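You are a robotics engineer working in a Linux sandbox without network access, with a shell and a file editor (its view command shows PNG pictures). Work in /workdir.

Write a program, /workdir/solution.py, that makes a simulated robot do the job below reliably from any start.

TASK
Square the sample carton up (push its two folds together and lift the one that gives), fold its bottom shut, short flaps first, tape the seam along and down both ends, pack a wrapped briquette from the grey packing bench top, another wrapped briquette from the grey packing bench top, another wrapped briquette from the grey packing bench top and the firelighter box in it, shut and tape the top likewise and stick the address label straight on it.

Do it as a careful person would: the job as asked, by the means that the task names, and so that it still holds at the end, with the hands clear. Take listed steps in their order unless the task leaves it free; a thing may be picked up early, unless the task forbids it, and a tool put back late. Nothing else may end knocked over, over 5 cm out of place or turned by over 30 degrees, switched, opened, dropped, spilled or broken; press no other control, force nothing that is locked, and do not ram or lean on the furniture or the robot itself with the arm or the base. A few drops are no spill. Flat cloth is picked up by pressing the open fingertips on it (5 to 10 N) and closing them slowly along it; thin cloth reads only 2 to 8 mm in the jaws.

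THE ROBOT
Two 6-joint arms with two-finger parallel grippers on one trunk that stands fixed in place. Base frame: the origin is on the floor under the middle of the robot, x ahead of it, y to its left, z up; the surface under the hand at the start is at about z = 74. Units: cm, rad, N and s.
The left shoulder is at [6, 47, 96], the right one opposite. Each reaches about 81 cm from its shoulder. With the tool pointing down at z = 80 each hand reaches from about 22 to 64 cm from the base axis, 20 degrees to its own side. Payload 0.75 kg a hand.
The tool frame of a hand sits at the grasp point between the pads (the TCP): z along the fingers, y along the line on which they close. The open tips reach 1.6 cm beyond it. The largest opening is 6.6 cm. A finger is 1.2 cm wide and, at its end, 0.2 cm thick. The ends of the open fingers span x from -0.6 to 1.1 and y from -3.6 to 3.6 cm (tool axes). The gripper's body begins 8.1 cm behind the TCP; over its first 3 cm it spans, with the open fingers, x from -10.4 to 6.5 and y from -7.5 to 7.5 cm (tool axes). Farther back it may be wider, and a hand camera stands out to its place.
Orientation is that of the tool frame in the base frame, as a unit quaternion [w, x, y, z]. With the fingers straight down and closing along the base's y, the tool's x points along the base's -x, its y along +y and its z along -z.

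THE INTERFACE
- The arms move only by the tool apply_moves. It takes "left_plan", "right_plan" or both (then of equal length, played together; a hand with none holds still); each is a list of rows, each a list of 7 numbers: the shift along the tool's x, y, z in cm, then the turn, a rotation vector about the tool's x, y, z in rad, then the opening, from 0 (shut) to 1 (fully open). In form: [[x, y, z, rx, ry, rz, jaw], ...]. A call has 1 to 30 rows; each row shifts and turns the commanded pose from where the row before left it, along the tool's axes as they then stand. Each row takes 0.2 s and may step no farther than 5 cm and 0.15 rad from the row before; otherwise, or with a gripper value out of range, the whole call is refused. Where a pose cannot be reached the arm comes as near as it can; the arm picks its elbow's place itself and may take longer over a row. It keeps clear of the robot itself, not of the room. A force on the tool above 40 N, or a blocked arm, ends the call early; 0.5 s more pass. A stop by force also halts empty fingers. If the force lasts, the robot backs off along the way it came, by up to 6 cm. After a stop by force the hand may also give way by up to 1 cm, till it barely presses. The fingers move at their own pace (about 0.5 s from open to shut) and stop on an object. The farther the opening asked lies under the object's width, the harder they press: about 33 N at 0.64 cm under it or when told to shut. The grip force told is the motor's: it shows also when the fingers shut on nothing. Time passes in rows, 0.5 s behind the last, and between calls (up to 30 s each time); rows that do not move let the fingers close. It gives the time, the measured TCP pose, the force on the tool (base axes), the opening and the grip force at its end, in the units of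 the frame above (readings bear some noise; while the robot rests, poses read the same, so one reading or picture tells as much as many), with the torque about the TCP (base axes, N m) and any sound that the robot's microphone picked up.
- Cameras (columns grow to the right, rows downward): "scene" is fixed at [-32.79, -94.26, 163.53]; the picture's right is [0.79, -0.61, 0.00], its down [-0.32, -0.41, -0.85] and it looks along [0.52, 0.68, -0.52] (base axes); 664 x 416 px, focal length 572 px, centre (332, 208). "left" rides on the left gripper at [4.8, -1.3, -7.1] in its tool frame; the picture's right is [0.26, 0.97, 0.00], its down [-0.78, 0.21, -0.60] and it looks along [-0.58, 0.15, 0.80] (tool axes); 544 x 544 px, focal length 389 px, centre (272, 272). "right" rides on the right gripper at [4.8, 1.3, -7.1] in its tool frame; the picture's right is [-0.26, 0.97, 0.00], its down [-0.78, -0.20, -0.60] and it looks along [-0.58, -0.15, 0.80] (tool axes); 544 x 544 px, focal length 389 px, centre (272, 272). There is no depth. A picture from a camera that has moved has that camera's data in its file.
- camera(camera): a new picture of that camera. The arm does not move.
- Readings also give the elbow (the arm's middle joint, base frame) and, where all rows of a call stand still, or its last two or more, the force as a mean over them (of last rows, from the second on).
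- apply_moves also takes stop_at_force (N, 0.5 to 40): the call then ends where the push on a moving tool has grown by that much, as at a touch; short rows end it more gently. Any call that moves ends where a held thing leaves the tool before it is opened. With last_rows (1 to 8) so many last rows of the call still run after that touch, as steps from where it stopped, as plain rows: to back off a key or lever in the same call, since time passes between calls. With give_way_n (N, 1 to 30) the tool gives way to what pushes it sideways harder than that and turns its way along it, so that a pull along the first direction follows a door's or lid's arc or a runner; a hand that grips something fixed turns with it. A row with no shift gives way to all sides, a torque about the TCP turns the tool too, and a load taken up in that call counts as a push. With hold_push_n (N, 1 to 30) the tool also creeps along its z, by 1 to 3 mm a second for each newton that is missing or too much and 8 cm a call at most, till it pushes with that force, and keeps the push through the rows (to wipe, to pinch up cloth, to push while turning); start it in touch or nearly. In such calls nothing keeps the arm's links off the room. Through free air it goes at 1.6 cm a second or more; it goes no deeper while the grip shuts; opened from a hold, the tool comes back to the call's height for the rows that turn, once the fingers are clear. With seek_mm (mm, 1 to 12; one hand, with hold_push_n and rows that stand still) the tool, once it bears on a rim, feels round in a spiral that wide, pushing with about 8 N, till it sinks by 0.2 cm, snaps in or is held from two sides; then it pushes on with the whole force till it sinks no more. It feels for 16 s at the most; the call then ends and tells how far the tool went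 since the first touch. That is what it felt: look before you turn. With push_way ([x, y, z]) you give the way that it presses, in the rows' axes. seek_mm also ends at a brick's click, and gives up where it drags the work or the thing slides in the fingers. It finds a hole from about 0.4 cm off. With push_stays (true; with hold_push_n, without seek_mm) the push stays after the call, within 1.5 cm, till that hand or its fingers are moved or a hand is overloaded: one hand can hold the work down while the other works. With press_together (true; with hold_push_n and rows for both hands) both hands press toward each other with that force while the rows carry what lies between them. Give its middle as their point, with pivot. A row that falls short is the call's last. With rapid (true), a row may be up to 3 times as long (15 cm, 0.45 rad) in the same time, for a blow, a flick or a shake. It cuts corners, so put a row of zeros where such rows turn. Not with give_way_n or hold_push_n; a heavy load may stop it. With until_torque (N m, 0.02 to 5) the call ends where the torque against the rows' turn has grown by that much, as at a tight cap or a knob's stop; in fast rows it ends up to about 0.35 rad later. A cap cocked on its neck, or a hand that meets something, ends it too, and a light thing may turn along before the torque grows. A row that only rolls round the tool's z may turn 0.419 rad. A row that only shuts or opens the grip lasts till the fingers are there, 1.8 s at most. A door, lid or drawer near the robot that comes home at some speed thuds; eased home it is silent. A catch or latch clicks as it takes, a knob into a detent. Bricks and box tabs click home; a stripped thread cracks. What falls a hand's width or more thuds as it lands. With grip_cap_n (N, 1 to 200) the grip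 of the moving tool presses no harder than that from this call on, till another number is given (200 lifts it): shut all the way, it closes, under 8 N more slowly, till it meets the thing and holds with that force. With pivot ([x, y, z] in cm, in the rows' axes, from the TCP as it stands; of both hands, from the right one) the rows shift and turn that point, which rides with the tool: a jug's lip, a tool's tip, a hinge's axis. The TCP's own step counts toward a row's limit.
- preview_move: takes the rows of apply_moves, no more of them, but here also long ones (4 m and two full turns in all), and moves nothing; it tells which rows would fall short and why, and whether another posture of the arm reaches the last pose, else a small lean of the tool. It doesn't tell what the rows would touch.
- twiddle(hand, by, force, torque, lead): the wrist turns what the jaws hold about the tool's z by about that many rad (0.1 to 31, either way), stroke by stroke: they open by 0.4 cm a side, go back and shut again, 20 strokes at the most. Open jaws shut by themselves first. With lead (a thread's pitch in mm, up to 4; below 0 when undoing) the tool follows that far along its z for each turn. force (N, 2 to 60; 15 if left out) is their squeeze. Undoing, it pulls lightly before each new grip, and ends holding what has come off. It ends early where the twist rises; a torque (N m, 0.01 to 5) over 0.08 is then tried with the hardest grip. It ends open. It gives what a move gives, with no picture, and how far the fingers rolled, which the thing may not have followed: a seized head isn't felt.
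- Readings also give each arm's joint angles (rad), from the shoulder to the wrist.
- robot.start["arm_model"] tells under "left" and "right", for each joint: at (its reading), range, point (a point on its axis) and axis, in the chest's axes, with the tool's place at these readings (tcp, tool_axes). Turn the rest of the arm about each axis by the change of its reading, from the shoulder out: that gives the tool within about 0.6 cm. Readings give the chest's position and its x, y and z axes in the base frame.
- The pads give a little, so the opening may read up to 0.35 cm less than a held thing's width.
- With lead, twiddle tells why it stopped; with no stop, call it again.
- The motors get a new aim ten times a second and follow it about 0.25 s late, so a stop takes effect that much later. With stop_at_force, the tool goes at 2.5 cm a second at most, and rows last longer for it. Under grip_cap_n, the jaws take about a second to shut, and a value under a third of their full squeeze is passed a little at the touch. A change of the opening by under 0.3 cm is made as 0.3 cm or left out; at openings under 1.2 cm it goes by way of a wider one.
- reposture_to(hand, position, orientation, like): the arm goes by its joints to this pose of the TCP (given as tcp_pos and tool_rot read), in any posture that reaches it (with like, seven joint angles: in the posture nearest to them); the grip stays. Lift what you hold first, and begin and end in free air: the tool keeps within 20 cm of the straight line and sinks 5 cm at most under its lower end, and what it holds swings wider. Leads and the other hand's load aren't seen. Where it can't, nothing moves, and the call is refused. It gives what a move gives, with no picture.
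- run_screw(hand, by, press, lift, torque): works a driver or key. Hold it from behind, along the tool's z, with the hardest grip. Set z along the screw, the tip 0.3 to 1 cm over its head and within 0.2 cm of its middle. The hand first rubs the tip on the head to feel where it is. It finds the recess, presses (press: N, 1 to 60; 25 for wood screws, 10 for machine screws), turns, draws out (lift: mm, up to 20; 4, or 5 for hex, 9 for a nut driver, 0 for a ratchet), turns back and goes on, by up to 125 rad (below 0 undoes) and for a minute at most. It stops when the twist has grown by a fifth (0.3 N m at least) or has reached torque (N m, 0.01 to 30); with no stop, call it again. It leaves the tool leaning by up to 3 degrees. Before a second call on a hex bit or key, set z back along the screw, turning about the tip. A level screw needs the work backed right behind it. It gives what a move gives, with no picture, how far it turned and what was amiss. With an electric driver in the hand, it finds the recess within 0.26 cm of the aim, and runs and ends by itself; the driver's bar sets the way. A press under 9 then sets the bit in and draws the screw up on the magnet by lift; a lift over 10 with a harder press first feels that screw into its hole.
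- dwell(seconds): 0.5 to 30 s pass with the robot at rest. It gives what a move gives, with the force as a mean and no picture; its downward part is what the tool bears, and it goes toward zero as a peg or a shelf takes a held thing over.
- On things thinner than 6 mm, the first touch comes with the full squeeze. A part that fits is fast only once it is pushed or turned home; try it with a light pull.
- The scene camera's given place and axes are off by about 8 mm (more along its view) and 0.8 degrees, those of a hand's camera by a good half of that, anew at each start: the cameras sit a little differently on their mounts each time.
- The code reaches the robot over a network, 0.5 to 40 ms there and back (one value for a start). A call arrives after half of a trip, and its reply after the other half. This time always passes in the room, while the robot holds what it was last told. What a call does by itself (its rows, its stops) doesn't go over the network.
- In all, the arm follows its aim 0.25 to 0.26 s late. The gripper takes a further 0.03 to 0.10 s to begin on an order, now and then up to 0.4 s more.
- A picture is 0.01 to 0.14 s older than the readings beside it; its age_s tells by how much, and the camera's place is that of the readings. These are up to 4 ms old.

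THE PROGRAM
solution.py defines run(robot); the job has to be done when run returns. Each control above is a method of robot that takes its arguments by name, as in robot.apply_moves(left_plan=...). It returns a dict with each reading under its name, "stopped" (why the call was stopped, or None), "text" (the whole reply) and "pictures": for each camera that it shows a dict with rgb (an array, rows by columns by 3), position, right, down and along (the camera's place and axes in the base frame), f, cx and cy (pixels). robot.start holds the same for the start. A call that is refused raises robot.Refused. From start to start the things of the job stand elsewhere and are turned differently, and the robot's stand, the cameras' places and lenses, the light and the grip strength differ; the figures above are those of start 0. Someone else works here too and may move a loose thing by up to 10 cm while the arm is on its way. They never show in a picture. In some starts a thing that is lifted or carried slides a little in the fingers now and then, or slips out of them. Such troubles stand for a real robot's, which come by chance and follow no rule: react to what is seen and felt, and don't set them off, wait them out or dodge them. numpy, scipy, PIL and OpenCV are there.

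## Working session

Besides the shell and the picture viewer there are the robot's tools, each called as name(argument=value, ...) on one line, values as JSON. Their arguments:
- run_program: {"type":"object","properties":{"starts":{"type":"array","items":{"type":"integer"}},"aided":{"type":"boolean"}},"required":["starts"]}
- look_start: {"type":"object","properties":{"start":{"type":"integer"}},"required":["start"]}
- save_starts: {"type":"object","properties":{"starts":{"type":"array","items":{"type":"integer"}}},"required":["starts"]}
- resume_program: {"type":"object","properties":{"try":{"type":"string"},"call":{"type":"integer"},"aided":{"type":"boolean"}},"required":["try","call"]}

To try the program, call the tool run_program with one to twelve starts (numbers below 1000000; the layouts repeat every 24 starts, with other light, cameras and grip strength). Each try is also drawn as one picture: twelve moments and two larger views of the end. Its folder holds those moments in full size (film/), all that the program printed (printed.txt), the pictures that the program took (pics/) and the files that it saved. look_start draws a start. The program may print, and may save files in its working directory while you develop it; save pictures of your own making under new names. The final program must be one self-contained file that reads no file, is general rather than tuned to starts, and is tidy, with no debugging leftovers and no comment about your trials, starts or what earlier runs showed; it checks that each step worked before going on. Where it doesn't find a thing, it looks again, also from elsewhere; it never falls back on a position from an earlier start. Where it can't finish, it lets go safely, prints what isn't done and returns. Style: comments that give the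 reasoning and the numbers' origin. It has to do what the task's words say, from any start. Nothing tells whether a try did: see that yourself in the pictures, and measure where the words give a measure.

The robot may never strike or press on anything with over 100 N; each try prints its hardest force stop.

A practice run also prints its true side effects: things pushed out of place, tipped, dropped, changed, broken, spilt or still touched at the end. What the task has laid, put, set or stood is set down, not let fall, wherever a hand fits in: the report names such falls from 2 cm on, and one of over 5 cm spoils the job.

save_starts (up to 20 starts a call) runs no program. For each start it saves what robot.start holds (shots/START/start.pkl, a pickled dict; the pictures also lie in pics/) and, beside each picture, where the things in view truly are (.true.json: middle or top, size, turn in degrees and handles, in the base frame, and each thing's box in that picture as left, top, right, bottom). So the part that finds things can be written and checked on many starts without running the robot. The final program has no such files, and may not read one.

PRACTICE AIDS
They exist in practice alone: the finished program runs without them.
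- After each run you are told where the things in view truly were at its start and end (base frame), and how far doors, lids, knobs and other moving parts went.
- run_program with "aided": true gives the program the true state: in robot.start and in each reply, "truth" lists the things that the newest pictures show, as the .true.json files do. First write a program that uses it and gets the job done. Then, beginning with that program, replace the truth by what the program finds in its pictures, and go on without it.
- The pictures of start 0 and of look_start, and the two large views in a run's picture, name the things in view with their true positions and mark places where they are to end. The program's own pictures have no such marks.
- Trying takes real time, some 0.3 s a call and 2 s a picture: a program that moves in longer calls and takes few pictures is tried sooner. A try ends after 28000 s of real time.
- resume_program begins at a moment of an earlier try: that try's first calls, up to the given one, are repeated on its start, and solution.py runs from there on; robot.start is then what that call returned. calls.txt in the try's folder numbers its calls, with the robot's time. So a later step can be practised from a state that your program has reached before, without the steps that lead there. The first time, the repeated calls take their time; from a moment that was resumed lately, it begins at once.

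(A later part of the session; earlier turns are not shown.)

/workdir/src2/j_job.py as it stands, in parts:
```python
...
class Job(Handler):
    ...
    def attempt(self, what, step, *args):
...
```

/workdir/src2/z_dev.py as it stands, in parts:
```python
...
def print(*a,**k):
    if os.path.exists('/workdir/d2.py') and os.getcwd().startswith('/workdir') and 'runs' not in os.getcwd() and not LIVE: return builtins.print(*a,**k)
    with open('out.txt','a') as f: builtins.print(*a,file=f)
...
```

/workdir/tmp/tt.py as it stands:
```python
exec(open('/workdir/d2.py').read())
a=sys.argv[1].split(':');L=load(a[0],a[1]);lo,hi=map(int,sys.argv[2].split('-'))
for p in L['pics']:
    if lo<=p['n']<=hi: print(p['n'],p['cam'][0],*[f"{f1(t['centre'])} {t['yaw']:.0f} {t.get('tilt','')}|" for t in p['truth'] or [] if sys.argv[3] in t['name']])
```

```bash
cd /workdir && ./tr 97 153; ./tr 97 154; grep -v reposture runs/097_start153/out.txt | awk '/== 5/,/== 8/' | cut -c1-200; grep -v reposture runs/097_start154/out.txt | awk '/== 16/,/END/' | cut -c1-300
```

```text
## start153
  !! #312  < return_gun put follow begin travel play>
put the tape gun back: stopped in row 8 (left hand): the held thing left the tool; the commanded pose is now the measured one.
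  NO ROOM turn the carton over [(20, -40, 40), (-20, -40, 28)]  l/38: r/38: robot r37 s17 -1.2;
  !! #373  < open_top stand turning_ways choose_pair >
turn the carton over and open its top: there is no room to turn the carton over.
  !! #383  < open_top stand turning_ways choose_pair >
  !! #713  < tack take_gun begin travel play>
tack the top shut: stopped in row 8 (left hand): the held thing left the tool; the commanded pose is now the measured one.
  #859 LABEL [-0.0 2.8 -0.1]
  #879 LABEL [0.1 2.8 -0.4]
END 886 1976.7
## start154
  !! #476  < pack shift pick>
pack the firelighter box: the firelighter box is no longer where it was.
  !! #698  < return_gun put follow go go play>
put the tape gun back: stopped in row 1 (left hand): the held thing left the tool; the commanded pose is now the measured one.
  NO ROOM grasp the tape gun [-8]  l/4: carton r3 s5 -0.5;
  !! #713  < return_gun pick_gun gun_hold >
put the tape gun back: there is no room to grasp the tape gun.
  !! #770  < label lay_label go go play call call _answer>
stick the label on: the controller broke the call off; the robot may have moved.
  #787 LABEL [-0.1 2.9 0.1]
  #790 LABEL [-0.1 2.9 0.1]
  #810 LABEL [-0.1 2.9 0.1]
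END 817 1835.5
== 5 tack the bottom shut @235 t=534.9
  #241 carton [35.3 25.4 72.1] 88 [54 85 53 88] sh 0.81 err [-0.5 0.4 0.0 0.5] true 88 [53 97 52 97]
  #244 tape gun [25.7 65.0 -8.5] err [-0.7 0.3 0.5]
   in hand [0.4 0.8 -0.2] [-0.0 0.1 2.6]
#259 l [ 35.6  28.6 110.6] d [ 0.1  0.1 -0.6] r0.7 F [1. 1. 4.] g 2.17  {'heard': 'rip'}
#261 l [ 38.   36.1 110.5] d [-0.   0.2  0. ] r0.7 F [ 1. -2.  6.] g 2.17  {'heard': 'rip, rip, rip'}
#263 l [43.4 52.8 97.7] d [ 0.1  0.2 -0.3] r1.3 F [ 4.  6. -6.] g 2.17  {'heard': 'rip'}
#264 l [43.4 53.  96.6] d [ 0.  -0.  -0.2] r0.4 F [ 1.  5. -1.] g 2.17  {'heard': 'rip'}
#265 l [43.4 53.  95. ] d [ 0.1  0.1 -0.3] r0.5 F [ 1.  5. -2.] g 2.17  {'heard': 'rip'}
#270 l [ 41.2  46.  102.6] d [ 0.2  0.5 -0.2] r0.8 F [ 5.  6. -6.] g 2.2  {'heard': 'snap'}
  #276 carton [35.2 25.4 72.1] 88 [90 85 90 88] sh 0.81 err [-0.5 0.4 0.0 0.5] true 88 [91 97 91 97]
== 6 tape the bottom @276 t=618.5
  #279 carton [35.2 25.4 72.1] 88 [90 85 90 88] sh 0.80 err [-0.5 0.4 0.0 0.5] true 88 [91 97 91 97]
   in hand [0.4 0.9 -0.2] [-0.0 0.2 2.9]
#293 l [ 26.7   1.6 103.8] d [ 0.3  0.3 -0.6] r0.8 F [-2. -6. -7.] g 2.24  {'heard': 'rip'}
#296 l [ 31.1  15.1 111. ] d [ 0.3  0.2 -0.2] r1.5 F [ 0. -2.  7.] g 2.17  {'heard': 'rip'}
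#297 l [ 36.9  33.2 110.8] d [ 0.1  0.2 -0. ] r0.7 F [ 2. -3.  4.] g 2.17  {'heard': 'rip, rip, rip, rip, rip'}
#298 l [ 37.9  36.4 110.8] d [ 0.1  0.3 -0.1] r0.6 F [ 2. -2.  3.] g 2.17  {'heard': 'rip'}
#300 l [43.3 53.1 98.1] d [-0.  -0.1 -0.4] r0.9 F [ 3.  6. -7.] g 2.17  {'heard': 'rip'}
#308 l [ 40.8  45.3 103.4] d [ 0.2  0.6 -0.2] r0.9 F [ 3.  6. -5.] g 2.17  {'heard': 'snap'}
#312 l [31.4 64.1 85. ] d [15.  -4.1 40.6] r121.4 F [-0. -0. -0.] g 0.0 stopped in row 8 (left hand): the held thing left the tool; the commanded pose is now the  {'heard': 'thud'}
  !! #312  < wrapped return_gun put follow begin travel play>
Trying to put the tape gun back: stopped in row 8 (left hand): the held thing left the tool; the commanded pose is now the measured one.
  #337 tape gun [25.7 61.1 -6.3] err [-0.7 0.2 0.7]
  #340 tape gun [25.7 61.2 -6.2] err [-0.7 0.3 0.8]
  #353 tape gun [25.7 64.9 -8.3] err [-0.7 0.3 0.7]
  #359 carton [30.7 17.3 71.5] 87 [90 85 90 89] sh 0.83 err [-0.4 0.6 0.0 0.6] true 88 [90 96 90 nan]
== 7 turn the carton over and open its top @365 t=809.8
  #371 carton [30.5 17.1 71.7] 87 [90 85 90 89] sh 0.73 err [-0.5 0.4 0.0 0.8] true 88 [90 96 90 97]
  NO ROOM turn the carton over [(20, -40, 40), (-20, -40, 28)]  l/38: r/38: robot r37 s17 -1.2;
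  !! #373  < wrapped open_top stand turning_ways choose_pair choose choose>
Trying to turn the carton over and open its top: there is no room to turn the carton over.
  #381 carton [30.5 17.1 71.7] 87 [90 85 90 90] sh 0.72 err [-0.5 0.4 0.0 0.8] true 88 [90 96 90 97]
  NO ROOM turn the carton over [(20, -40, 40), (-20, -40, 28)]  l/38: r/38: robot r37 s17 -1.2;
  !! #383  < wrapped open_top stand turning_ways choose_pair choose choose>
Trying to turn the carton over and open its top: there is no room to turn the carton over.
  #391 carton [30.5 17.1 71.7] 87 [90 85 90 91] sh 0.70 err [-0.5 0.4 0.0 0.8] true 88 [90 96 90 97]
   turn the carton over [(20, -40, 40), (-20, -40, 28)] -1.2  l/38: r/38: robot r37 s17 -1.2;
#397 l [39.  40.4 80. ] d [-0.6 -1.6  0.1] r0.6 F [-3. -0.  1.] g 6.58  {'right hand out of reach, approached as far as the arm can': "row 25 (row 25: the arm would meet the robot's body; short by 0.9
#397 r [29.1 11.4 79.7] d [0.5 2.7 0.5] r0.8 F [-0.  1.  1.] g 6.61  {'right hand out of reach, approached as far as the arm can': "row 25 (row 25: the arm would meet the robot's body; short by 0.9 cm
#399 l [39.  40.4 80. ] d [-0.   0.   0.1] r0.4 F [-4. -0.  1.] g 6.58  {'right hand out of reach, approached as far as the arm can': "row 1 (row 1: the arm would meet the robot's body; short by 1.0 c
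#399 r [29.1 11.4 79.7] d [0.5 2.7 0.5] r0.8 F [-0.  1.  0.] g 6.61  {'right hand out of reach, approached as far as the arm can': "row 1 (row 1: the arm would meet the robot's body; short by 1.0 cm a
#402 r [33.4  4.6 96.6] d [  2.7   4.7 -10.5] r44.5 F [ 1.  3. -3.] g 6.61  {'right hand out of reach, approached as far as the arm can': "row 3 (row 3: the arm can't take that pose from this posture;
  #415 carton [31.4 27.6 73.0] 87 [1 -0 1 3] sh 0.76 err [-0.5 0.3 0.0 0.8] true 88 [0 -0 1 1]
  #440 carton [31.4 27.5 73.1] 87 [-44 4 1 -0] sh 0.75 err [-0.6 0.3 0.0 0.6] true 88 [-42 -0 1 1]
== 8 pack the first briquette @440 t=928.8
== 16 stick the label on @746 t=1695.2
  #758 carton [36.5 19.8 66.3] 88 [90 88 90 87] sh 0.64 err [-0.3 0.2 0.0 0.3] true 90 [90 90 90 90]
  #761 label [44.3 -14.3 0.2] err [-0.2 0.2 0.2]
  !! #770  < wrapped label lay_label go go play call call _answer>
Trying to stick the label on: the controller broke the call off; the robot may have moved.
  #784 carton [36.4 19.6 66.7] 88 [90 87 90 86] sh 0.63 err [-0.3 0.2 0.0 0.4] true 90 [90 90 90 90]
  #787 LABEL [-0.1 2.9 0.1]
  #790 LABEL [-0.1 2.9 0.1]
== 17 have it straight @795 t=1804.1
  #807 carton [36.4 19.6 66.7] 88 [90 87 90 85] sh 0.67 err [-0.3 0.2 0.0 0.5] true 90 [90 90 90 90]
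  #810 LABEL [-0.1 2.9 0.1]
  #813 tape gun [26.2 43.4 10.2] err [-0.5 -0.0 0.2]
END 817 1835.5
```

```bash
cd /workdir && grep -l "broke the call" runs/*/out.txt runs/*/printed.txt 2>/dev/null; sed -n '768,775p' runs/097_start154/calls.txt | cut -c1-300; cat > exp/o.py <<'E'
ATTEMPTS=4
def main(j):
    j.loud=2;j.robot.verbose=False
    j.attempt('gun',j.return_gun)
    j.attempt('finish',j.finish)
    print('END',j.robot.n,j.reply['t'])
E
./m 97:165 322
```

```text
runs/097_start154/out.txt
768 1739.1 s reposture_to
769 1744.0 s apply_moves
770 1745.3 s apply_moves
771 1750.8 s reposture_to
772 1751.5 s reposture_to
773 1755.9 s apply_moves
774 1756.9 s dwell
775 1756.9 s camera
```

resume_program(try="097_start165", call=322, aided=true)

```text
start 165: the program ran to its end; ended at 815 s after 53 calls; force stops 0; side effects: none; picture: runs/098_start165/film.png
truly, at the start (base frame, cm): wrapped briquette middle [34.2, 14.8, 75.9], turned 20.0 degrees; sample carton inside top [33.8, 45.1, 81.8], turned -95.0 degrees; wrapped briquette middle [39.9, 5.9, 75.9], turned -11.0 degrees; wrapped briquette middle [40.5, -14.0, 75.9], turned -13.0 degrees; firelighter box middle [48.7, -3.4, 75.5], turned -15.0 degrees; address label middle [57.1, 12.7, 81.5], turned -100.0 degrees; ash pan middle [49.7, -48.0, 75.8], turned -90.0 degrees; stove frame middle [60.3, -66.0, 81.5], turned -90.0 degrees; sample carton left bottom flap middle [30.1, 48.9, 74.8], turned to 0.0 degrees (shut 90.0, open 0.0); sample carton front bottom flap middle [29.4, 45.4, 74.2], turned to 0.0 degrees (shut 90.0, open 0.0); sample carton left wall middle [38.5, 48.2, 74.8], turned to 2.0 degrees (shut 90.0, open 0.0); grate middle [49.0, -33.2, 74.8], turned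 0.0 degrees; sample carton back bottom flap middle [28.2, 30.5, 75.1], turned to 0.0 degrees (shut 90.0, open 0.0); sample carton back wall middle [37.1, 29.8, 75.1], turned to 178.0 degrees (shut 90.0, open 0.0); narrow clay tile middle [61.9, -35.5, 79.0], turned -90.0 degrees; sample carton left top flap middle [47.0, 47.6, 74.8], turned to 0.0 degrees (shut 90.0, open 0.0)
truly, at the end (base frame, cm): wrapped briquette middle [35.2, -2.5, 75.9], turned -150.0 degrees; sample carton inside top [34.4, 20.9, 91.1], turned -114.0 degrees; wrapped briquette middle [59.8, 27.7, 75.9], turned -61.0 degrees; wrapped briquette middle [40.5, -14.0, 75.9], turned -13.0 degrees; firelighter box middle [48.7, -3.4, 75.5], turned -15.0 degrees; address label middle [57.1, 12.7, 81.5], turned -100.0 degrees; sample carton front bottom flap middle [30.9, 22.5, 91.7], turned to 90.5 degrees (shut 90.0, open 0.0); sample carton back bottom flap middle [37.8, 19.0, 91.7], turned to 90.6 degrees (shut 90.0, open 0.0); sample carton right bottom flap middle [31.4, 13.9, 90.8], turned to 97.6 degrees (shut 90.0, open 0.0); sample carton back wall middle [41.3, 17.5, 86.6], turned to 91.5 degrees (shut 90.0, open 0.0); sample carton right wall middle [29.8, 10.5, 86.6], turned to 88.5 degrees (shut 90.0, open 0.0); grate middle [49.0, -33.2, 74.8], turned 0.0 degrees; ash pan middle [49.7, -48.0, 75.8], turned -90.0 degrees; narrow clay tile middle [61.9, -35.5, 79.0], turned -90.0 degrees; sample carton right top flap middle [29.8, 10.5, 78.2], turned to -0.0 degrees (shut 90.0, open 0.0)
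truly, parts that move: sample carton left bottom flap turns from 90 (shut) to 0 (open) degrees: 0 at the start, 0 to 172 on the way, 97.5 at the end; sample carton front bottom flap turns from 90 (shut) to 0 (open) degrees: 0 at the start, -0.9 to 90.7 on the way, 90.5 at the end; sample carton left wall turns from 90 (shut) to 0 (open) degrees: 2 at the start, 2 to 135 on the way, 88.5 at the end; sample carton back bottom flap turns from 90 (shut) to 0 (open) degrees: 0 at the start, -1.1 to 90.7 on the way, 90.6 at the end; sample carton back wall turns from 90 (shut) to 0 (open) degrees: 178 at the start, 45 to 178 on the way, 91.5 at the end; sample carton left top flap turns from 90 (shut) to 0 (open) degrees: 0 at the start, 0 to 0 on the way, 0 at the end; sample carton front top flap turns from 90 (shut) to 0 (open) degrees: 0 at the start, -1.3 to 4.3 on the way, 0.6 at the end; sample carton back top flap turns from 90 (shut) to 0 (open) degrees: 0 at the start, -1.4 to 3.1 on the way, 1.5 at the end
```

```bash
cd /workdir; grep -v reposture runs/098_start165/out.txt | cut -c1-200; ./py tmp/tt.py 98:165 322-400 gun
```

```text
  NO ROOM roll it [3, 1, (1, 1), 0]  l/19: joint2 r0 -6.0;
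   roll it [3, -1, (1, 1), 0] 0.9  l/19: room r3 s18 0.9;
   roll it [3, 1, (1, 1), 0] 3.2  l/13:
   grasp the tape gun [0] 4.1  l/4:
  #355 tape gun [45.1 62.6 3.5] err [-0.2 0.1 0.5]
  #358 tape gun [45.1 62.6 3.4] err [-0.2 0.1 0.4]
   grasp the tape gun [0] 4.2  l/4:
   grasp the tape gun [4] 0.9  l/4: leaflet r3 s44 0.9;
  #371 tape gun [44.3 68.8 -9.0] err [-0.2 0.1 -0.0]
END 375 815.1
325 l [60.3 81.2 78.9] -39 90|
328 l [60.3 81.2 78.9] -39 90|
337 l [52.6 68.3 78.9] -2 90|
340 l [52.6 68.3 78.9] -2 90|
349 l [54.5 64.8 76.9] 3 0|
352 l [54.5 64.8 76.9] 3 0|
355 l [54.5 64.8 76.9] 3 0|
358 l [54.5 64.8 76.9] 3 0|
361 l [54.5 64.8 76.9] 3 0|
371 l [54.0 69.0 76.9] -9 0|
```

```bash
cd /workdir && cat src2/b_arm.py; cat mk.py; for f in src2/[a-j]*.py; do awk -v f=$f 'length>100{print f":"NR": "length}' $f; done | wc -l; python3 -m pyflakes --version; python3 -m black --version; python3 -m pycodestyle --version
```

```text
# ----------------------------------------------------------------------------------------------
# One arm: kinematics, joint errors and a hull of spheres
# ----------------------------------------------------------------------------------------------

# Link lengths, the elbow's offset angle and the joint ranges are those of
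# robot.start["arm_model"]. Its third joint is fixed, which leaves six.
UPPER_ARM, FOREARM, HAND, ELBOW_OFFSET = 30.585, 30.0, 19.97, 0.1959
JOINT_LOW = vec(-3.054, -1.815, 0.035, -3.054, -1.832, -3.054)
JOINT_HIGH = vec(3.054, 1.2217, 3.106, 3.054, 2.199, 3.054)
OPEN = 6.6  # widest opening of the jaws

# The servos stop short by a dead band and sag under the arm's weight. Both were fitted to the
# difference between commanded and read joint angles in free air, and are added to each command.
DEAD_BAND = np.radians([0.12, 0.53, 0.42, 0.18, 0.18, 0.15])
SAG_PER_NM = np.radians([0, 0.15, 0.13, 0.5, 0.3, 0])
# Under a push they give way like springs (fitted to the torque readings). A hand presses with a
# chosen force, and stays in place, when its command lies that much beyond what it touches.
GIVE_PER_NM = np.radians([0.8, 0.2, 0.25, 0.9, 0.45, 5.0])

# Spheres (x, y, z, radius) round the gripper in the tool frame, measured in pictures that one
# hand took of the other. A finger's y counts outward from its pad.
FINGER = vec((.25, .1, 1.15, .5), (.2, .5, -.3, .9), (.9, 1.2, -2.3, 1), (-.8, 1.2, -2.3, 1),
             (1.8, 1.55, -4.5, 1.2), (-1.7, 1.55, -4.5, 1.2))
BODY = vec(*[(0, y, -8.4, 1.8) for y in (-6.2, -3.7, -1.2, 1.2, 3.7, 6.2)],  # rail
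           *[(x, y, z, 1.9) for x, z in ((-10, -11), (-7.6, -11.9)) for y in (-.8, .8)],  # mount
           (-5, 0, -12, 1.6), (-1.2, 0, -11.3, 3), (0, 0, -15.5, 3.8), (0, 0, -20, 3.6))  # motors
TOOL_IN_WRIST = np.column_stack([-Z, Y, X])


def spin(axis, angles):
    """Rotations about a coordinate axis (0, 1 or 2), one for each angle."""
    i, j = (axis + 1) % 3, (axis + 2) % 3
    R = np.zeros((len(angles), 3, 3))
    R[:, axis, axis] = 1
    R[:, i, i] = R[:, j, j] = np.cos(angles)
    R[:, j, i] = np.sin(angles)
    R[:, i, j] = -R[:, j, i]
    return R


class Arm:
    """Joint angles are always the motors' readings; poses are true ones, as far as calibrated."""

    def __init__(self, hand):
        self.hand = hand
        self.side = 1.0 if hand == "left" else -1.0
        self.sign = vec(-self.side, 1, 1, -self.side, 1, -self.side)  # the left arm is mirrored
        self.shoulder = vec(6, 47 * self.side, 96)
        self.offset = np.zeros(6)  # true joint angles less the readings
        self.shift = np.zeros(3)  # true place of the shoulder less the given one
        self.mount = self.camera = None  # the camera's given and true pose in the tool frame
        self.cast = np.zeros(2)  # how warm and how red the grey bench looks to that camera
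        self.q = None  # where the arm was last sent
        self.gap = OPEN  # the opening last asked for
        self.load = np.zeros((0, 4))  # spheres round what the hand holds, in the tool frame
        self.steepest = 90  # how far down (degrees) the fingers may point as they carry that
        self.push = np.zeros(6)  # the force (N) and torque (N cm) it was last told to exert
        self.sent = None  # the pose the robot has as its command
        self.trend = np.zeros(6)  # each joint's last direction, for the dead band

    def chain(self, Q, true=True):
        """TCP, tool axes, joint centres (shoulder, elbow, wrist) and joint axes for rows of Q."""
        a = (np.atleast_2d(Q) + self.offset * true) * self.sign
        shoulder = np.tile(self.shoulder + self.shift * true, (len(a), 1))
        waist = spin(2, a[:, 0])
        elbow = shoulder + UPPER_ARM * (waist @ spin(1, a[:, 1] + ELBOW_OFFSET))[:, :, 2]
        fore = waist @ spin(1, a[:, 1] + a[:, 2] - np.pi / 2) @ spin(0, a[:, 3])
        wrist = elbow + FOREARM * fore[:, :, 0]
        R = fore @ spin(1, a[:, 4]) @ spin(0, a[:, 5]) @ TOOL_IN_WRIST
        joint_axes = np.stack([waist[:, :, 2], waist[:, :, 1], waist[:, :, 1], fore[:, :, 0],
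                               fore[:, :, 1], R[:, :, 2]], 1) * self.sign[:, None]
        return wrist + HAND * R[:, :, 2], R, (shoulder, elbow, wrist), joint_axes

    def tool(self, q=None, true=True):
        p, R = self.chain(self.q if q is None else q, true)[:2]
        return Pose(p[0], R[0])

    def sag(self, q, push=np.zeros(6)):
        """How far each joint gives under a push and the links' weights (kg, of a ViperX 300)."""
        p, R, centres, joint_axes = self.chain(q, False)
        (s, e, w), z = [c[0] for c in centres], R[0, :, 2]
        joints, torque = np.array([s, s, e, w, w, w]), np.zeros(6)
        links = ((.79, s + .68 * (e - s)), (.32, e + .35 * (w - e)), (.41, e + .84 * (w - e)),
                 (.115, w + 4.7 * z), (.6, w + 11 * z))
        for n, (mass, centre) in enumerate(links, 2):
            torque[:n] += mass * .0981 * np.cross(centre - joints[:n], joint_axes[0, :n])[:, 2]
        pushing = ((np.cross(p - joints, push[:3]) + push[3:]) * joint_axes[0]).sum(1) / 100
        return SAG_PER_NM * torque - GIVE_PER_NM * pushing

    def solve(self, P, R, roll=None, flip=1):
        """Joint angles along the tool places P and axes R, without a jump of the wrist.

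        The forearm's roll goes on from `roll`, else `flip` picks one of the two wrist postures.
        Where the wrist is nearly straight the roll follows only in part: an exact answer
        would spin it round for the sake of a degree.
        """
        z = R[:, :, 2]
        for _ in range(2):
            w = P - HAND * z - self.shoulder - self.shift
            d = np.clip(norm(w), 1, UPPER_ARM + FOREARM - 1e-6)
            slope = np.arctan2(np.hypot(w[:, 0], w[:, 1]), w[:, 2])
            upper = slope - np.arccos((UPPER_ARM**2 + d * d - FOREARM**2) / (2 * UPPER_ARM * d))
            lower = slope + np.arccos((FOREARM**2 + d * d - UPPER_ARM**2) / (2 * FOREARM * d))
            waist = np.arctan2(w[:, 1], w[:, 0])
            fore = spin(2, waist) @ spin(1, lower - np.pi / 2)
            M = fore.transpose(0, 2, 1) @ R @ TOOL_IN_WRIST.T
            exact = np.arctan2(flip * M[:, 1, 0], -flip * M[:, 2, 0])
            now = exact[0] if roll is None else (roll + self.offset[3]) * self.sign[3]
            rolls = np.zeros(len(P))
            for i, bent in enumerate(1 - M[:, 0, 0] ** 2):
                now += ((exact[i] - now + np.pi / 2) % np.pi - np.pi / 2) * min(1, bent / .12**2)
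                rolls[i] = now
            pitch = np.arctan2(M[:, 1, 0] * np.sin(rolls) - M[:, 2, 0] * np.cos(rolls), M[:, 0, 0])
            wrist = spin(0, rolls) @ spin(1, pitch)
            z = (fore @ wrist)[:, :, 0]
        rest = wrist.transpose(0, 2, 1) @ M
        twist = np.unwrap(np.arctan2(rest[:, 2, 1] - rest[:, 1, 2], rest[:, 1, 1] + rest[:, 2, 2]))
        upper -= ELBOW_OFFSET
        angles = np.column_stack([waist, upper, lower - upper, rolls, pitch, twist])
        return angles * self.sign - self.offset

    def spheres(self, Q, gap):
        """Centres (rows of Q, spheres, 3) and radii: the fingers, the body, the arm, the load."""
        p, R, (shoulder, elbow, wrist), _ = self.chain(Q)
        lens = vec((5.2, -1.4 * self.side, -8, 1.3))
        parts = np.vstack([FINGER, FINGER * vec(1, -1, 1, 1), BODY, lens, self.load])
        local = np.tile(parts[:, :3], (len(p), 1, 1))
        local[:, :FINGERS, 1] += np.reshape(gap, (-1, 1)) / 2 * np.sign(parts[:FINGERS, 1])
        centres = p[:, None] + local @ R.transpose(0, 2, 1)
        links = [elbow + t * (wrist - elbow) for t in (0, .2, .4, .55, .7, .85)]
        links += [shoulder + t * (elbow - shoulder) for t in (.6, .8)]
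        n = len(parts) - len(self.load)
        return (np.concatenate([centres[:, :n], np.stack(links, 1), centres[:, n:]], 1),
                np.r_[parts[:n, 3], np.full(len(links), 3.4), parts[n:, 3]])


FINGERS = 2 * len(FINGER)  # so many of an arm's spheres are the fingers'
ARM = FINGERS + len(BODY) + 9  # and so many its own, before those of its load


def joint_room(Q):
    """Least angle left to a joint's end. The elbow's is 0.3 rad short of the stretched arm."""
    low = JOINT_LOW.copy()
    low[2] = ELBOW_OFFSET + 0.3
    return np.minimum(Q - low, JOINT_HIGH - Q).min()


def wrist_room(Q):
    """A nearly straight wrist counts as little room (cm); one at an end, or spinning, as none."""
    spinning = np.abs(np.diff(Q[:, 3])).max(initial=0)
    to_end = np.minimum(Q - JOINT_LOW, JOINT_HIGH - Q)[:, 3:].min()
    return min(0.6 + 5 * np.abs(Q[:, 4]).min(), 6 * (0.75 - spinning), 200 * (to_end - .02))


class Aim:
    """A point of a hand's way: its pose, its opening (None: as before) and the force it exerts."""

    def __init__(self, pose, gap=None, force=(0, 0, 0), at=(0, 0, 0)):
        self.pose, self.gap = pose, gap
        self.push = np.r_[force, np.cross(pose.R @ at, force)]


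def interpolate(ways, step, turn):
    """Cut lists of aims, one for each hand and played together, into rows: P, R, gaps, pushes."""
    count = max(len(way) for way in ways.values())
    ways = {hand: way + way[-1:] * (count - len(way)) for hand, way in ways.items()}
    rows = {hand: [(a.pose.p, a.pose.R, a.gap, a.push)] for hand, (a, *_) in ways.items()}
    for k in range(1, count):
        legs = {hand: (b.pose.p - a.pose.p, rotvec(a.pose.R.T @ b.pose.R), b.push - a.push)
                for hand, way in ways.items() for a, b in [way[k - 1:k + 1]]}
        n = max(1, *(math.ceil(max(norm(d) / step, norm(v) / turn, norm(f[:3]) / 3))
                     for d, v, f in legs.values()))
        for hand, (d, v, f) in legs.items():
            a, b = ways[hand][k - 1:k + 1]
            rows[hand] += [(a.pose.p + d * t, a.pose.R @ rot(v * t), b.gap, a.push + f * t)
                           for t in np.arange(1, n + 1) / n]
    return {hand: [np.array(column) for column in zip(*rows[hand])] for hand in ways}
import sys,pickle,glob,os
# mk.py [final] exp/x.py [run[:start] call]
a=sys.argv[1:];files=[x for x in a if x.endswith('.py')];rest=[x for x in a if not x.endswith('.py') and x!='final']
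src=sorted(glob.glob('/workdir/src2/*.py'))
if 'final' in a: src=[s for s in src if 'z_dev' not in s]
t=''.join(open(f).read() for f in src)+''.join('\n'+open(f).read() for f in files)
if rest:
    r=rest[0].split(':');d=glob.glob(f'/workdir/runs/{int(r[0]):03d}_start{r[1] if len(r)>1 else "*"}')[0]
    st=pickle.load(open(d+'/log.pkl','rb'))['states'][int(rest[1])]
    t+=f'\nSTATE=pickle.loads({pickle.dumps((int(rest[1]),st))!r})\n'
open('/workdir/solution.py','w').write(t)
89
python3.13: No module named pyflakes
python3.13: No module named black
python3.13: No module named pycodestyle
```

```bash
cd /workdir && for f in src2/[a-j]*.py; do awk -v f=${f:5:1} 'length>100{print f":"NR": "$0}' $f; done
```

```text
c:11:               block(Pose(), (-2, 39, 83), (14, 55, 93)), block(Pose(), (-2, -55, 83), (14, -39, 93)),
c:12:               block(Pose(), (1, 42, 93), (11, 52, 101)), block(Pose(), (1, -52, 93), (11, -42, 101)),
c:20:         self.world = {"bench": [block(Pose(), (0, -150, 0), (150, 150, BENCH))], "robot": ROBOT_BODY}
c:122:         give = [arm.tool(arm.q + arm.sag(arm.q) - arm.sag(arm.q, np.r_[newton, 0, 0, 0])).p - arm.tool().p
c:164:             paths[hand] = max(both, key=lambda Q: min(joint_room(Q), .2) - .003 * norm(Q[0] - arm.q))
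c:290:             ways = [-here.z, Z, Z - here.z, self.arms[hand].shoulder - here.p] + [Z + heading(b) for b in range(0, 360, 60)]
c:303:             return self.clearance(self.hull(hand, path), self.hull(OTHER[hand]), ignore=self.world).min()
e:57:                 parts.append(Pose(centre, axes(centre - self.pose.p, self.pose.x)) @ (radius * RING))
e:72:         return 0 <= min(row, column) and max(row, column) < len(self.free) and self.free[row, column]
e:196:         out = np.hypot(np.maximum(abs(u - at[0]) - half_u, 0), np.maximum(abs(v - at[1]) - half_v, 0))
f:44:     """The carton's place, skew and upper flaps, from a near guess; and the share of outline found."""
f:53:     numbers, share, _ = fit(views, lambda n: [corners_of(box) for box in carton(n).panels()], "warm",
f:130:         """The merit (2 at most) of the best match, the place where the search had it, and its pose."""
f:152: BRIQUETTE = Kind(BENCH + 1.9, [("card", 76.4, patch(4.6, 1.6, 1.5)), ("solid", 76, patch(6, 1.9, 1.5))],
f:159: FIRELIGHTERS = Kind(BENCH + 1.5, [("orange", 77, patch(4.5, 1.7, 1.5, (0, .8))), ("printed", 77, patch(4.5, 2.5, 2))],
f:174:                  *[(u, v, w, 1.4) for u, v in ((23, -3.6), (21, -1.5), (19.5, -3)) for w in (-1.6, 1.6)]],
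f:191:              ("warm", z + tape[:, 2].mean() + 2, patch(*.45 * np.ptp(tape, 0)[:2], 2, tape.mean(0)))]
f:201: STUCK_LABEL = Kind(BENCH + 2 * LID, [("pale", BENCH + 2 * LID, patch(5.7, 3.8, 1))], range(0, 180, 6),
f:215:         return Pose((numbers[0], 0, numbers[1]), about(Z, numbers[3]) @ about(Y, numbers[2])) @ in_hand
f:236:                 found |= free[:4].all(0) & (abs(warmth[:4].mean(0) - np.median(warmth[4:][free[4:]])) > .12)
f:251:     right = MAP[0, max(range(20, 130), key=lambda k: 2 * wood[k - 8:k].sum() - wood[k:k + 30].sum()), 1]
g:58:                 room, paths = self.rate(self.viewpoint(hand, at, eye, self.random.uniform(-150, 150)), 3)
g:85:             tones = np.hstack([view.tones()[:2, view.free > 0] for view in views if view.arm is arm])
g:110:         return [box for name, boxes in self.world.items() if name not in ("bench", *but) for box in boxes]
g:128:             pose = KINDS[name].find([view], self.free_cells(name) & (norm((MAP - p)[..., :2]) < radius))
g:142:             views += [self.look(hand, self.carton.pose.p, lid @ eye + 12 * (self.carton.skew < 9) * Z)
h:34:                 (-LENGTH / 2 - WIDTH * cos(skew - rock) - spare, WIDTH * sin(skew - rock) - .7, right))
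h:72:         pose = Pose(start.p + (goal.p - start.p) * t, rot(rest * t) @ start.R @ about(X, degrees * t))
h:83:     way = [poke(carton.flap(carton.up, i, a) @ (0, -.8, 4), inward, np.interp(a, (0, most), (50, 151 - most)), roll)
h:113:     return Aim(placed(R, BALL, point), 0, force * (way * flap.y * cos(between) - flap.z * sin(between)))
h:124:     """The jaws take a long flap, opposite to where `hook` meets the other one, and press it down."""
h:141:     return {"left": [Aim(lid @ Pose((along, 0, up - 2 * LID), about(Y, -roll) @ about(Z, way_round)) @ hold.pose, 0)
h:154: TO_FAR_WALL = ((10, 0, 15, 1.5, -7), (13.5, 0, 18, 1.5, -2), (14.5, .5, 30, 1, 0), (14, .5, 72, 1, 0),
h:157: STRIP = (((8, 3.5, 35, 0, 0), (0, 4, 25, 0, 0), (-13, 5, -5, 0, 0), (-14.7, 4, -35, 0, 0), (-14.2, -6.1, -35, 0, 0), (-END, -6.1, -35, 0, 0),
h:159:          ((-END, -1.6, -35, 6.5, 1), (-12.6, -1.6, -35, 0, 1), (-12.8, 1.6, -20, 0, 1), (-9.3, 1.3, 5, 1, 0),
h:169:                          about(Z, t * turn) @ rot(t * level) @ gun.R @ about(X, t * degrees))) @ hold.pose
h:174:     """The left hand's way for a track of the roller; in_hand is the gun's pose in the tool frame."""
h:177:         gun = placed(about(lid.y, tilt) @ axes(lid.y, x=-Z), GUN_ROLLER, lid @ (along, 0, up + 1.15))
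h:202:     """The label hangs by 34 degrees, so its far end sticks first; the hand swings down round that."""
i:56:         def tipped_first(degrees, aside, turn):  # so its weight bears on one pad, and cannot swing it
i:61:             return self.plan("tip the tape gun", itertools.product((65, -65), (0, 4, -4, 8), (0, 25, -25)),
i:99:         free = self.usable & (MAP[..., 0] > self.front + 2.5) & away_from(self.boxes(name) + keep_out, 4.6)
i:103:                 ends = np.int32((p + np.outer((-1, 1), 4 * heading(degrees)) - MAP[0, 0]) / CELL + .5)
i:109:         options = all_holds(name, ((0, 0), (15, 0), (30, 0), (15, -3), (15, 3)), (0, 10, -10, 20, -20, 30, -30))
i:112:                 (hold for hold in options if self.fits(hand, name, self.things[name], hold, room)), 6)]
i:116:             for (hand, hold), pose in itertools.product(grasps, (place, place @ Pose(R=about(Z, 180)))):
i:117:                 if norm((pose.p - self.arms[hand].shoulder)[:2]) < 58 and self.fits(hand, name, pose, hold, room):
j:53:             return min(plate, *reach, box_distance(spot @ swing, fixed).min(), 3) - .02 * apart(spot, best)
j:60:         points = vec(*itertools.product(np.linspace(-18.5, 18.5, 11), [0], np.linspace(-12.7, 12.7, 9)))
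j:87:         vias = [now] + [Pose((x, y, now.p[2]), now.R) for x in range(29, 45, 3) for y in range(14, 41, 3)]
j:88:         vias = [via for via in vias if norm((via @ (-15, 0, -10) - self.arms["right"].shoulder)[:2]) < 69]
j:97:                     most, best = room + .2, [now, place] if apart(via, now) < 1.5 else [now, via, place]
j:121:             return [poke(points[0] + 4 * Z, *how), poke(points[0], *how), poke(points[0], *how, -8 * Z),
j:130:                 hows = self.choose_pair("turn the carton", options(15), way, .7, poke=("carton", "bench"))
j:133:                 ways = self.plan("slide the carton", options(0, 5), lambda *how: {"left": way("left", *how)},
j:143:         self.go(step=.7, **{hand: [Aim(way[-4].pose + np.clip(self.lag(hand), -1, 1) * vec(1.5, 1.5, 0), 0,
j:144:                                        way[-4].push[:3])] * 3 + way[-3:] for hand, way in ways.items()})
j:162:                           block(self.spot, (-19, -5, 0), (19, 5, 9)),  # for the cameras, as it is turned
j:175:             ways = self.plan("square the carton", SQUARING_LEANS, functools.partial(squaring_ways, before),
j:187:             degrees, options = 0, [(90 - 90 * up + askew, slope, slope) for askew in (0, 30, -30, 55, -55)
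j:190:             degrees, options = -180, itertools.product((20, 0, 45, -20, 32, 10, 60), (-40, -25, -50),
j:193:             degrees, options = 90, itertools.product((-45, -60, -120, -90), (35, 20, 50), (20, 5, -20))
j:219:         sides bar the long flaps. Only a bend to 135 degrees, held for a while, or more does that."""
j:260:             return {"right": [poke(wall @ (0, -.8 - out, -depth) + along * lid.x, toward, degrees, roll,
j:263:         options = itertools.product((-5.5, -7.5, -9.3), (2, 1), (35, 50, 25, 15), (55, 70, 45, 35), (90, -90))
j:267:         """The right hand's way that presses the empty carton on the bench by an upright long flap."""
j:268:         return self.plan("hold the carton down", itertools.product((42, 47, 52, 58), (5.8, 6.3), (0, 180)),
j:273:         """The left hand swings a long flap to `goal` degrees, the right going the way `steady` first.
j:281:                           lambda *how: {"left": hook_way(carton, i, goal, *how), "right": steady[-1]},
j:295:             aim = hook(carton, i, way, np.interp(done, (0, count), (first, goal)), *how, min(4 * done, 7))
j:328:         """Press both long flaps down with the right hand's open fingers, near its end of the seam."""
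j:332:             return {"right": [Aim(placed(lean(lid.x, degrees), HEEL, lid @ (-8, 0, up)), gap, -force * Z)
j:333:                               for up, gap, force in ((9, OPEN, 0), (3, OPEN, 5), (0, 4.6, 10), (0, 4.6, 17))]}
j:341:         """Press the carton on the bench beside the gun's lane, so that the roller cannot push it."""
j:345:             return {"right": [poke(lid @ (along, -6.2, up), bearing(lid.x) + turn, degrees, roll, -force * Z)
j:363:         From its wrong side it has to be stood right on its edge, with the handle raised to make room
j:376:             off = way[-1] + (8 + along) * way_round * way[-1].x if degrees < -90 else way[-1].back(6)
j:431:         """Hold the gun over the seam. Gives its pose in the hand, as the other hand's camera sees it."""
j:509:                 views += [self.look(hand, lid @ (14 * side, aside, -7), lid @ (25 * side, 7 * side, 15))
j:521:             if fallen in self.things and (abs(self.carton.lid.inv() @ self.things[fallen].p) < (10, 6, 11)).all():
j:531:             return next((option for option in options if self.fits("left", name, pose, option[0])), None)
j:536:                                          if first_fit(place - .7 * Y) and first_fit(place + .7 * Y)))
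j:559:         for swing, hand, way_round in itertools.product((0, 20, -20, 35, -35), HANDS[::-1], (-1, 1)):
j:579:             return {hand: [Aim(placed(lean(lid.x, degrees), TOE, lid @ (on - LENGTH / 2, 0, up)), OPEN)
j:580:                            for on, up in ((-2.5, 2), (-2.5, -5), (off, -5), (off - 3, -5), (off - 3, 2))]}
j:641:             return {"left": [Aim(placed(lean(turn * label.x, 0), BALL, label @ (along, 0, up)), gap, -force * Z)
j:642:                              for along, gap in ((0, 0), (0, 5.4), (2.3, 2), (4.6, 5.4), (-2.3, 2), (-4.6, 5.4))
j:643:                              for up, force in ((2.5, 0), (.5, 0), (.5, 12), (.5, 12), (.5, 12), (.5, 0), (2.5, 0))]}
j:645:         self.follow(self.plan("press the label on", [(1,), (-1,)], ways, touch=("carton",)), step=.7)
```

```bash
cd /workdir && echo 'ATTEMPTS=4' > exp/o.py && ./m && ./py sim.py 120 2>&1 | grep -E "FAIL|END|NO ROOM|Error"; ./m
```

```text
AttributeError: 'V' object has no attribute 'pose'
```

run_program(starts=[171,172,174,176,179,181,182,184,186,188,190,191], aided=true)

```text
start 171: the program ran to its end; ended at 266 s after 144 calls; force stops 1, the hardest at 40 N; side effects: none; picture: runs/099_start171/film.png
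truly, at the start (base frame, cm): wrapped briquette middle [29.9, -13.8, 75.9], turned -15.0 degrees; sample carton inside top [34.6, 29.6, 81.8], turned -78.0 degrees; wrapped briquette middle [27.6, -25.0, 75.9], turned -136.0 degrees; wrapped briquette middle [26.5, -3.2, 75.9], turned -23.0 degrees; firelighter box middle [40.0, -24.5, 75.5], turned -141.0 degrees; address label middle [47.0, -10.4, 81.5], turned -53.0 degrees; sample carton front bottom flap middle [30.3, 28.6, 74.2], turned to 0.0 degrees (shut 90.0, open 0.0); sample carton back bottom flap middle [33.5, 14.0, 75.1], turned to 0.0 degrees (shut 90.0, open 0.0); sample carton left bottom flap middle [29.9, 32.1, 74.8], turned to 0.0 degrees (shut 90.0, open 0.0); sample carton back wall middle [42.2, 15.9, 75.1], turned to 178.0 degrees (shut 90.0, open 0.0); sample carton left wall middle [38.2, 34.0, 74.8], turned to 2.0 degrees (shut 90.0, open 0.0); sample carton right bottom flap middle [34.6, 10.6, 74.4], turned to -0.0 degrees (shut 90.0, open 0.0); sample carton left top flap middle [46.5, 35.8, 74.8], turned to 0.0 degrees (shut 90.0, open 0.0); sample carton front top flap middle [47.6, 32.5, 74.2], turned to 0.0 degrees (shut 90.0, open 0.0); sample carton back top flap middle [50.8, 17.8, 75.1], turned to 0.0 degrees (shut 90.0, open 0.0); label feeder middle [49.1, -8.8, 77.7], turned -53.0 degrees
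truly, at the end (base frame, cm): sample carton middle [40.7, 15.8, 74.2], turned -60.0 degrees; wrapped briquette middle [30.0, -33.7, 75.9], turned 30.0 degrees; wrapped briquette middle [27.6, -25.0, 75.9], turned -136.0 degrees; wrapped briquette middle [29.9, -13.8, 75.9], turned -15.0 degrees; firelighter box middle [40.0, -24.5, 75.5], turned -141.0 degrees; address label middle [47.0, -10.4, 81.5], turned -53.0 degrees; sample carton left top flap middle [43.8, 27.3, 81.4], turned to 0.1 degrees (shut 90.0, open 0.0); sample carton left wall middle [36.4, 23.1, 81.4], turned to 68.9 degrees (shut 90.0, open 0.0); sample carton left bottom flap middle [29.1, 18.9, 81.4], turned to 0.1 degrees (shut 90.0, open 0.0); red tape gun middle [38.7, 53.1, 76.9], turned 11.0 degrees; sample carton back top flap middle [51.0, 15.5, 88.5], turned to 0.1 degrees (shut 90.0, open 0.0); sample carton back wall middle [43.3, 11.1, 88.5], turned to 111.1 degrees (shut 90.0, open 0.0); grate middle [39.0, -53.2, 74.8], turned 0.0 degrees; narrow clay tile middle [51.9, -55.5, 79.0], turned -90.0 degrees; sample carton back bottom flap middle [35.6, 6.7, 88.5], turned to 0.1 degrees (shut 90.0, open 0.0); narrow clay tile middle [55.3, -55.5, 79.0], turned -90.0 degrees
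truly, parts that move: sample carton front bottom flap turns from 90 (shut) to 0 (open) degrees: 0 at the start, 0 to 0.1 on the way, 0.1 at the end; sample carton back bottom flap turns from 90 (shut) to 0 (open) degrees: 0 at the start, 0 to 0.1 on the way, 0.1 at the end; sample carton left bottom flap turns from 90 (shut) to 0 (open) degrees: 0 at the start, 0 to 0.1 on the way, 0.1 at the end; sample carton back wall turns from 90 (shut) to 0 (open) degrees: 178 at the start, 49.9 to 178 on the way, 111.1 at the end; sample carton left wall turns from 90 (shut) to 0 (open) degrees: 2 at the start, 2 to 130.1 on the way, 68.9 at the end; sample carton right bottom flap turns from 90 (shut) to 0 (open) degrees: -0 at the start, -0 to -0 on the way, 0 at the end; sample carton left top flap turns from 90 (shut) to 0 (open) degrees: 0 at the start, 0 to 0.1 on the way, 0.1 at the end; sample carton front top flap turns from 90 (shut) to 0 (open) degrees: 0 at the start, 0 to 0.8 on the way, 0.8 at the end

start 172: the program ran to its end; ended at 1738 s after 753 calls; force stops 0; side effects: none; picture: runs/099_start172/film.png
truly, at the start (base frame, cm): wrapped briquette middle [30.6, -28.8, 75.9], turned -1.0 degrees; sample carton inside top [36.2, 27.3, 81.8], turned -119.0 degrees; wrapped briquette middle [30.7, -13.9, 75.9], turned -124.0 degrees; wrapped briquette middle [28.6, -36.3, 75.9], turned 19.0 degrees; firelighter box middle [53.0, -23.4, 75.5], turned -9.0 degrees; address label middle [44.7, -10.5, 81.5], turned -96.0 degrees; sample carton back wall middle [32.7, 12.0, 75.1], turned to 178.0 degrees (shut 90.0, open 0.0); sample carton back top flap middle [40.4, 7.7, 75.1], turned to 0.0 degrees (shut 90.0, open 0.0);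 sample carton right wall middle [31.0, 8.9, 74.4], turned to 2.0 degrees (shut 90.0, open 0.0); sample carton front top flap middle [47.8, 20.7, 74.2], turned to 0.0 degrees (shut 90.0, open 0.0); sample carton right top flap middle [38.4, 4.8, 74.4], turned to -0.0 degrees (shut 90.0, open 0.0); sample carton left wall middle [41.8, 28.1, 74.8], turned to 2.0 degrees (shut 90.0, open 0.0); sample carton left top flap middle [49.2, 24.0, 74.8], turned to 0.0 degrees (shut 90.0, open 0.0); sample carton back bottom flap middle [25.0, 16.4, 75.1], turned to 0.0 degrees (shut 90.0, open 0.0); sample carton front bottom flap middle [32.3, 29.4, 74.2], turned to 0.0 degrees (shut 90.0, open 0.0); sample carton left bottom flap middle [34.4, 32.3, 74.8], turned to 0.0 degrees (shut 90.0, open 0.0)
truly, at the end (base frame, cm): sample carton middle [44.0, 16.5, 79.2], turned -115.0 degrees; address label middle [34.5, 20.6, 84.5], turned -25.0 degrees; sample carton back top flap middle [33.5, 21.4, 84.3], turned to 90.0 degrees (shut 90.0, open 0.0); sample carton front top flap middle [40.5, 18.1, 84.3], turned to 90.2 degrees (shut 90.0, open 0.0); sample carton back wall middle [30.1, 23.1, 79.2], turned to 90.3 degrees (shut 90.0, open 0.0); red tape gun middle [34.9, 52.3, 76.9], turned 15.0 degrees; sample carton right top flap middle [33.8, 13.1, 83.9], turned to 89.9 degrees (shut 90.0, open 0.0); grate middle [39.0, -58.2, 74.8], turned 0.0 degrees; narrow clay tile middle [51.9, -60.5, 79.0], turned -90.0 degrees; sample carton right wall middle [32.2, 9.7, 79.2], turned to 89.7 degrees (shut 90.0, open 0.0); narrow clay tile middle [55.3, -60.5, 79.0], turned -90.0 degrees
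truly, parts that move: sample carton back wall turns from 90 (shut) to 0 (open) degrees: 178 at the start, 45 to 178 on the way, 90.3 at the end; sample carton back top flap turns from 90 (shut) to 0 (open) degrees: 0 at the start, -2.3 to 90.3 on the way, 90 at the end; sample carton right wall turns from 90 (shut) to 0 (open) degrees: 2 at the start, 2 to 135 on the way, 89.7 at the end; sample carton front top flap turns from 90 (shut) to 0 (open) degrees: 0 at the start, -76.2 to 90.3 on the way, 90.2 at the end; sample carton right top flap turns from 90 (shut) to 0 (open) degrees: -0 at the start, -0 to 136.7 on the way, 89.9 at the end; sample carton left wall turns from 90 (shut) to 0 (open) degrees: 2 at the start, 2 to 135 on the way, 89.7 at the end; sample carton left top flap turns from 90 (shut) to 0 (open) degrees: 0 at the start, 0 to 134.8 on the way, 89.9 at the end; sample carton back bottom flap turns from 90 (shut) to 0 (open) degrees: 0 at the start, -0.8 to 90.5 on the way, 90 at the end

start 174: the program ran to its end; ended at 2066 s after 906 calls; force stops 0; side effects: none; picture: runs/099_start174/film.png
truly, at the start (base frame, cm): wrapped briquette middle [26.7, -7.5, 75.9], turned -23.0 degrees; sample carton inside top [24.1, 17.2, 81.8], turned -53.0 degrees; wrapped briquette middle [34.6, -29.3, 75.9], turned 175.0 degrees; wrapped briquette middle [26.5, -17.8, 75.9], turned 23.0 degrees; firelighter box middle [37.7, -38.4, 75.5], turned 110.0 degrees; address label middle [46.8, -18.2, 81.5], turned -103.0 degrees; label feeder middle [49.4, -18.8, 77.7], turned -103.0 degrees; sample carton back bottom flap middle [29.5, 2.5, 75.1], turned to 0.0 degrees (shut 90.0, open 0.0); sample carton back wall middle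 [36.6, 7.8, 75.1], turned to 178.0 degrees (shut 90.0, open 0.0); sample carton front bottom flap middle [20.6, 14.6, 74.2], turned to 0.0 degrees (shut 90.0, open 0.0); sample carton right bottom flap middle [31.9, 0.0, 74.4], turned to -0.0 degrees (shut 90.0, open 0.0); sample carton left bottom flap middle [18.8, 17.6, 74.8], turned to 0.0 degrees (shut 90.0, open 0.0); sample carton right wall middle [38.7, 5.0, 74.4], turned to 2.0 degrees (shut 90.0, open 0.0); sample carton left wall middle [25.6, 22.7, 74.8], turned to 2.0 degrees (shut 90.0, open 0.0); sample carton back top flap middle [43.8, 13.1, 75.1], turned to 0.0 degrees (shut 90.0, open 0.0); sample carton front top flap middle [34.8, 25.2, 74.2], turned to 0.0 degrees (shut 90.0, open 0.0)
truly, at the end (base frame, cm): sample carton middle [42.5, 16.1, 79.2], turned -108.0 degrees; address label middle [32.3, 18.6, 84.5], turned -18.0 degrees; sample carton left top flap middle [37.5, 25.4, 83.9], turned to 89.9 degrees (shut 90.0, open 0.0); sample carton back top flap middle [31.5, 19.5, 84.3], turned to 90.0 degrees (shut 90.0, open 0.0); sample carton left wall middle [38.6, 29.0, 79.2], turned to 89.4 degrees (shut 90.0, open 0.0); sample carton front top flap middle [38.9, 17.3, 84.3], turned to 90.2 degrees (shut 90.0, open 0.0); red tape gun middle [42.1, 46.0, 76.9], turned 22.0 degrees; sample carton back wall middle [27.9, 20.7, 79.2], turned to 90.6 degrees (shut 90.0, open 0.0); sample carton right top flap middle [32.9, 11.4, 83.9], turned to 89.9 degrees (shut 90.0, open 0.0); label feeder middle [49.4, -18.8, 77.7], turned -103.0 degrees; grate middle [39.0, -63.2, 74.8], turned 0.0 degrees; narrow clay tile middle [51.9, -65.5, 79.0], turned -90.0 degrees
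truly, parts that move: sample carton back bottom flap turns from 90 (shut) to 0 (open) degrees: 0 at the start, -1.2 to 90.5 on the way, 90 at the end; sample carton back wall turns from 90 (shut) to 0 (open) degrees: 178 at the start, 45 to 178 on the way, 90.6 at the end; sample carton front bottom flap turns from 90 (shut) to 0 (open) degrees: 0 at the start, -1.5 to 90.6 on the way, 90 at the end; sample carton right bottom flap turns from 90 (shut) to 0 (open) degrees: -0 at the start, -0 to 172 on the way, 89.7 at the end; sample carton left bottom flap turns from 90 (shut) to 0 (open) degrees: 0 at the start, 0 to 172 on the way, 89.7 at the end; sample carton right wall turns from 90 (shut) to 0 (open) degrees: 2 at the start, 2 to 135 on the way, 89.4 at the end; sample carton left wall turns from 90 (shut) to 0 (open) degrees: 2 at the start, 2 to 135 on the way, 89.4 at the end; sample carton back top flap turns from 90 (shut) to 0 (open) degrees: 0 at the start, -2.2 to 90.3 on the way, 90 at the end

start 176: the program ran to its end; ended at 1761 s after 761 calls; force stops 0; side effects: none; picture: runs/099_start176/film.png
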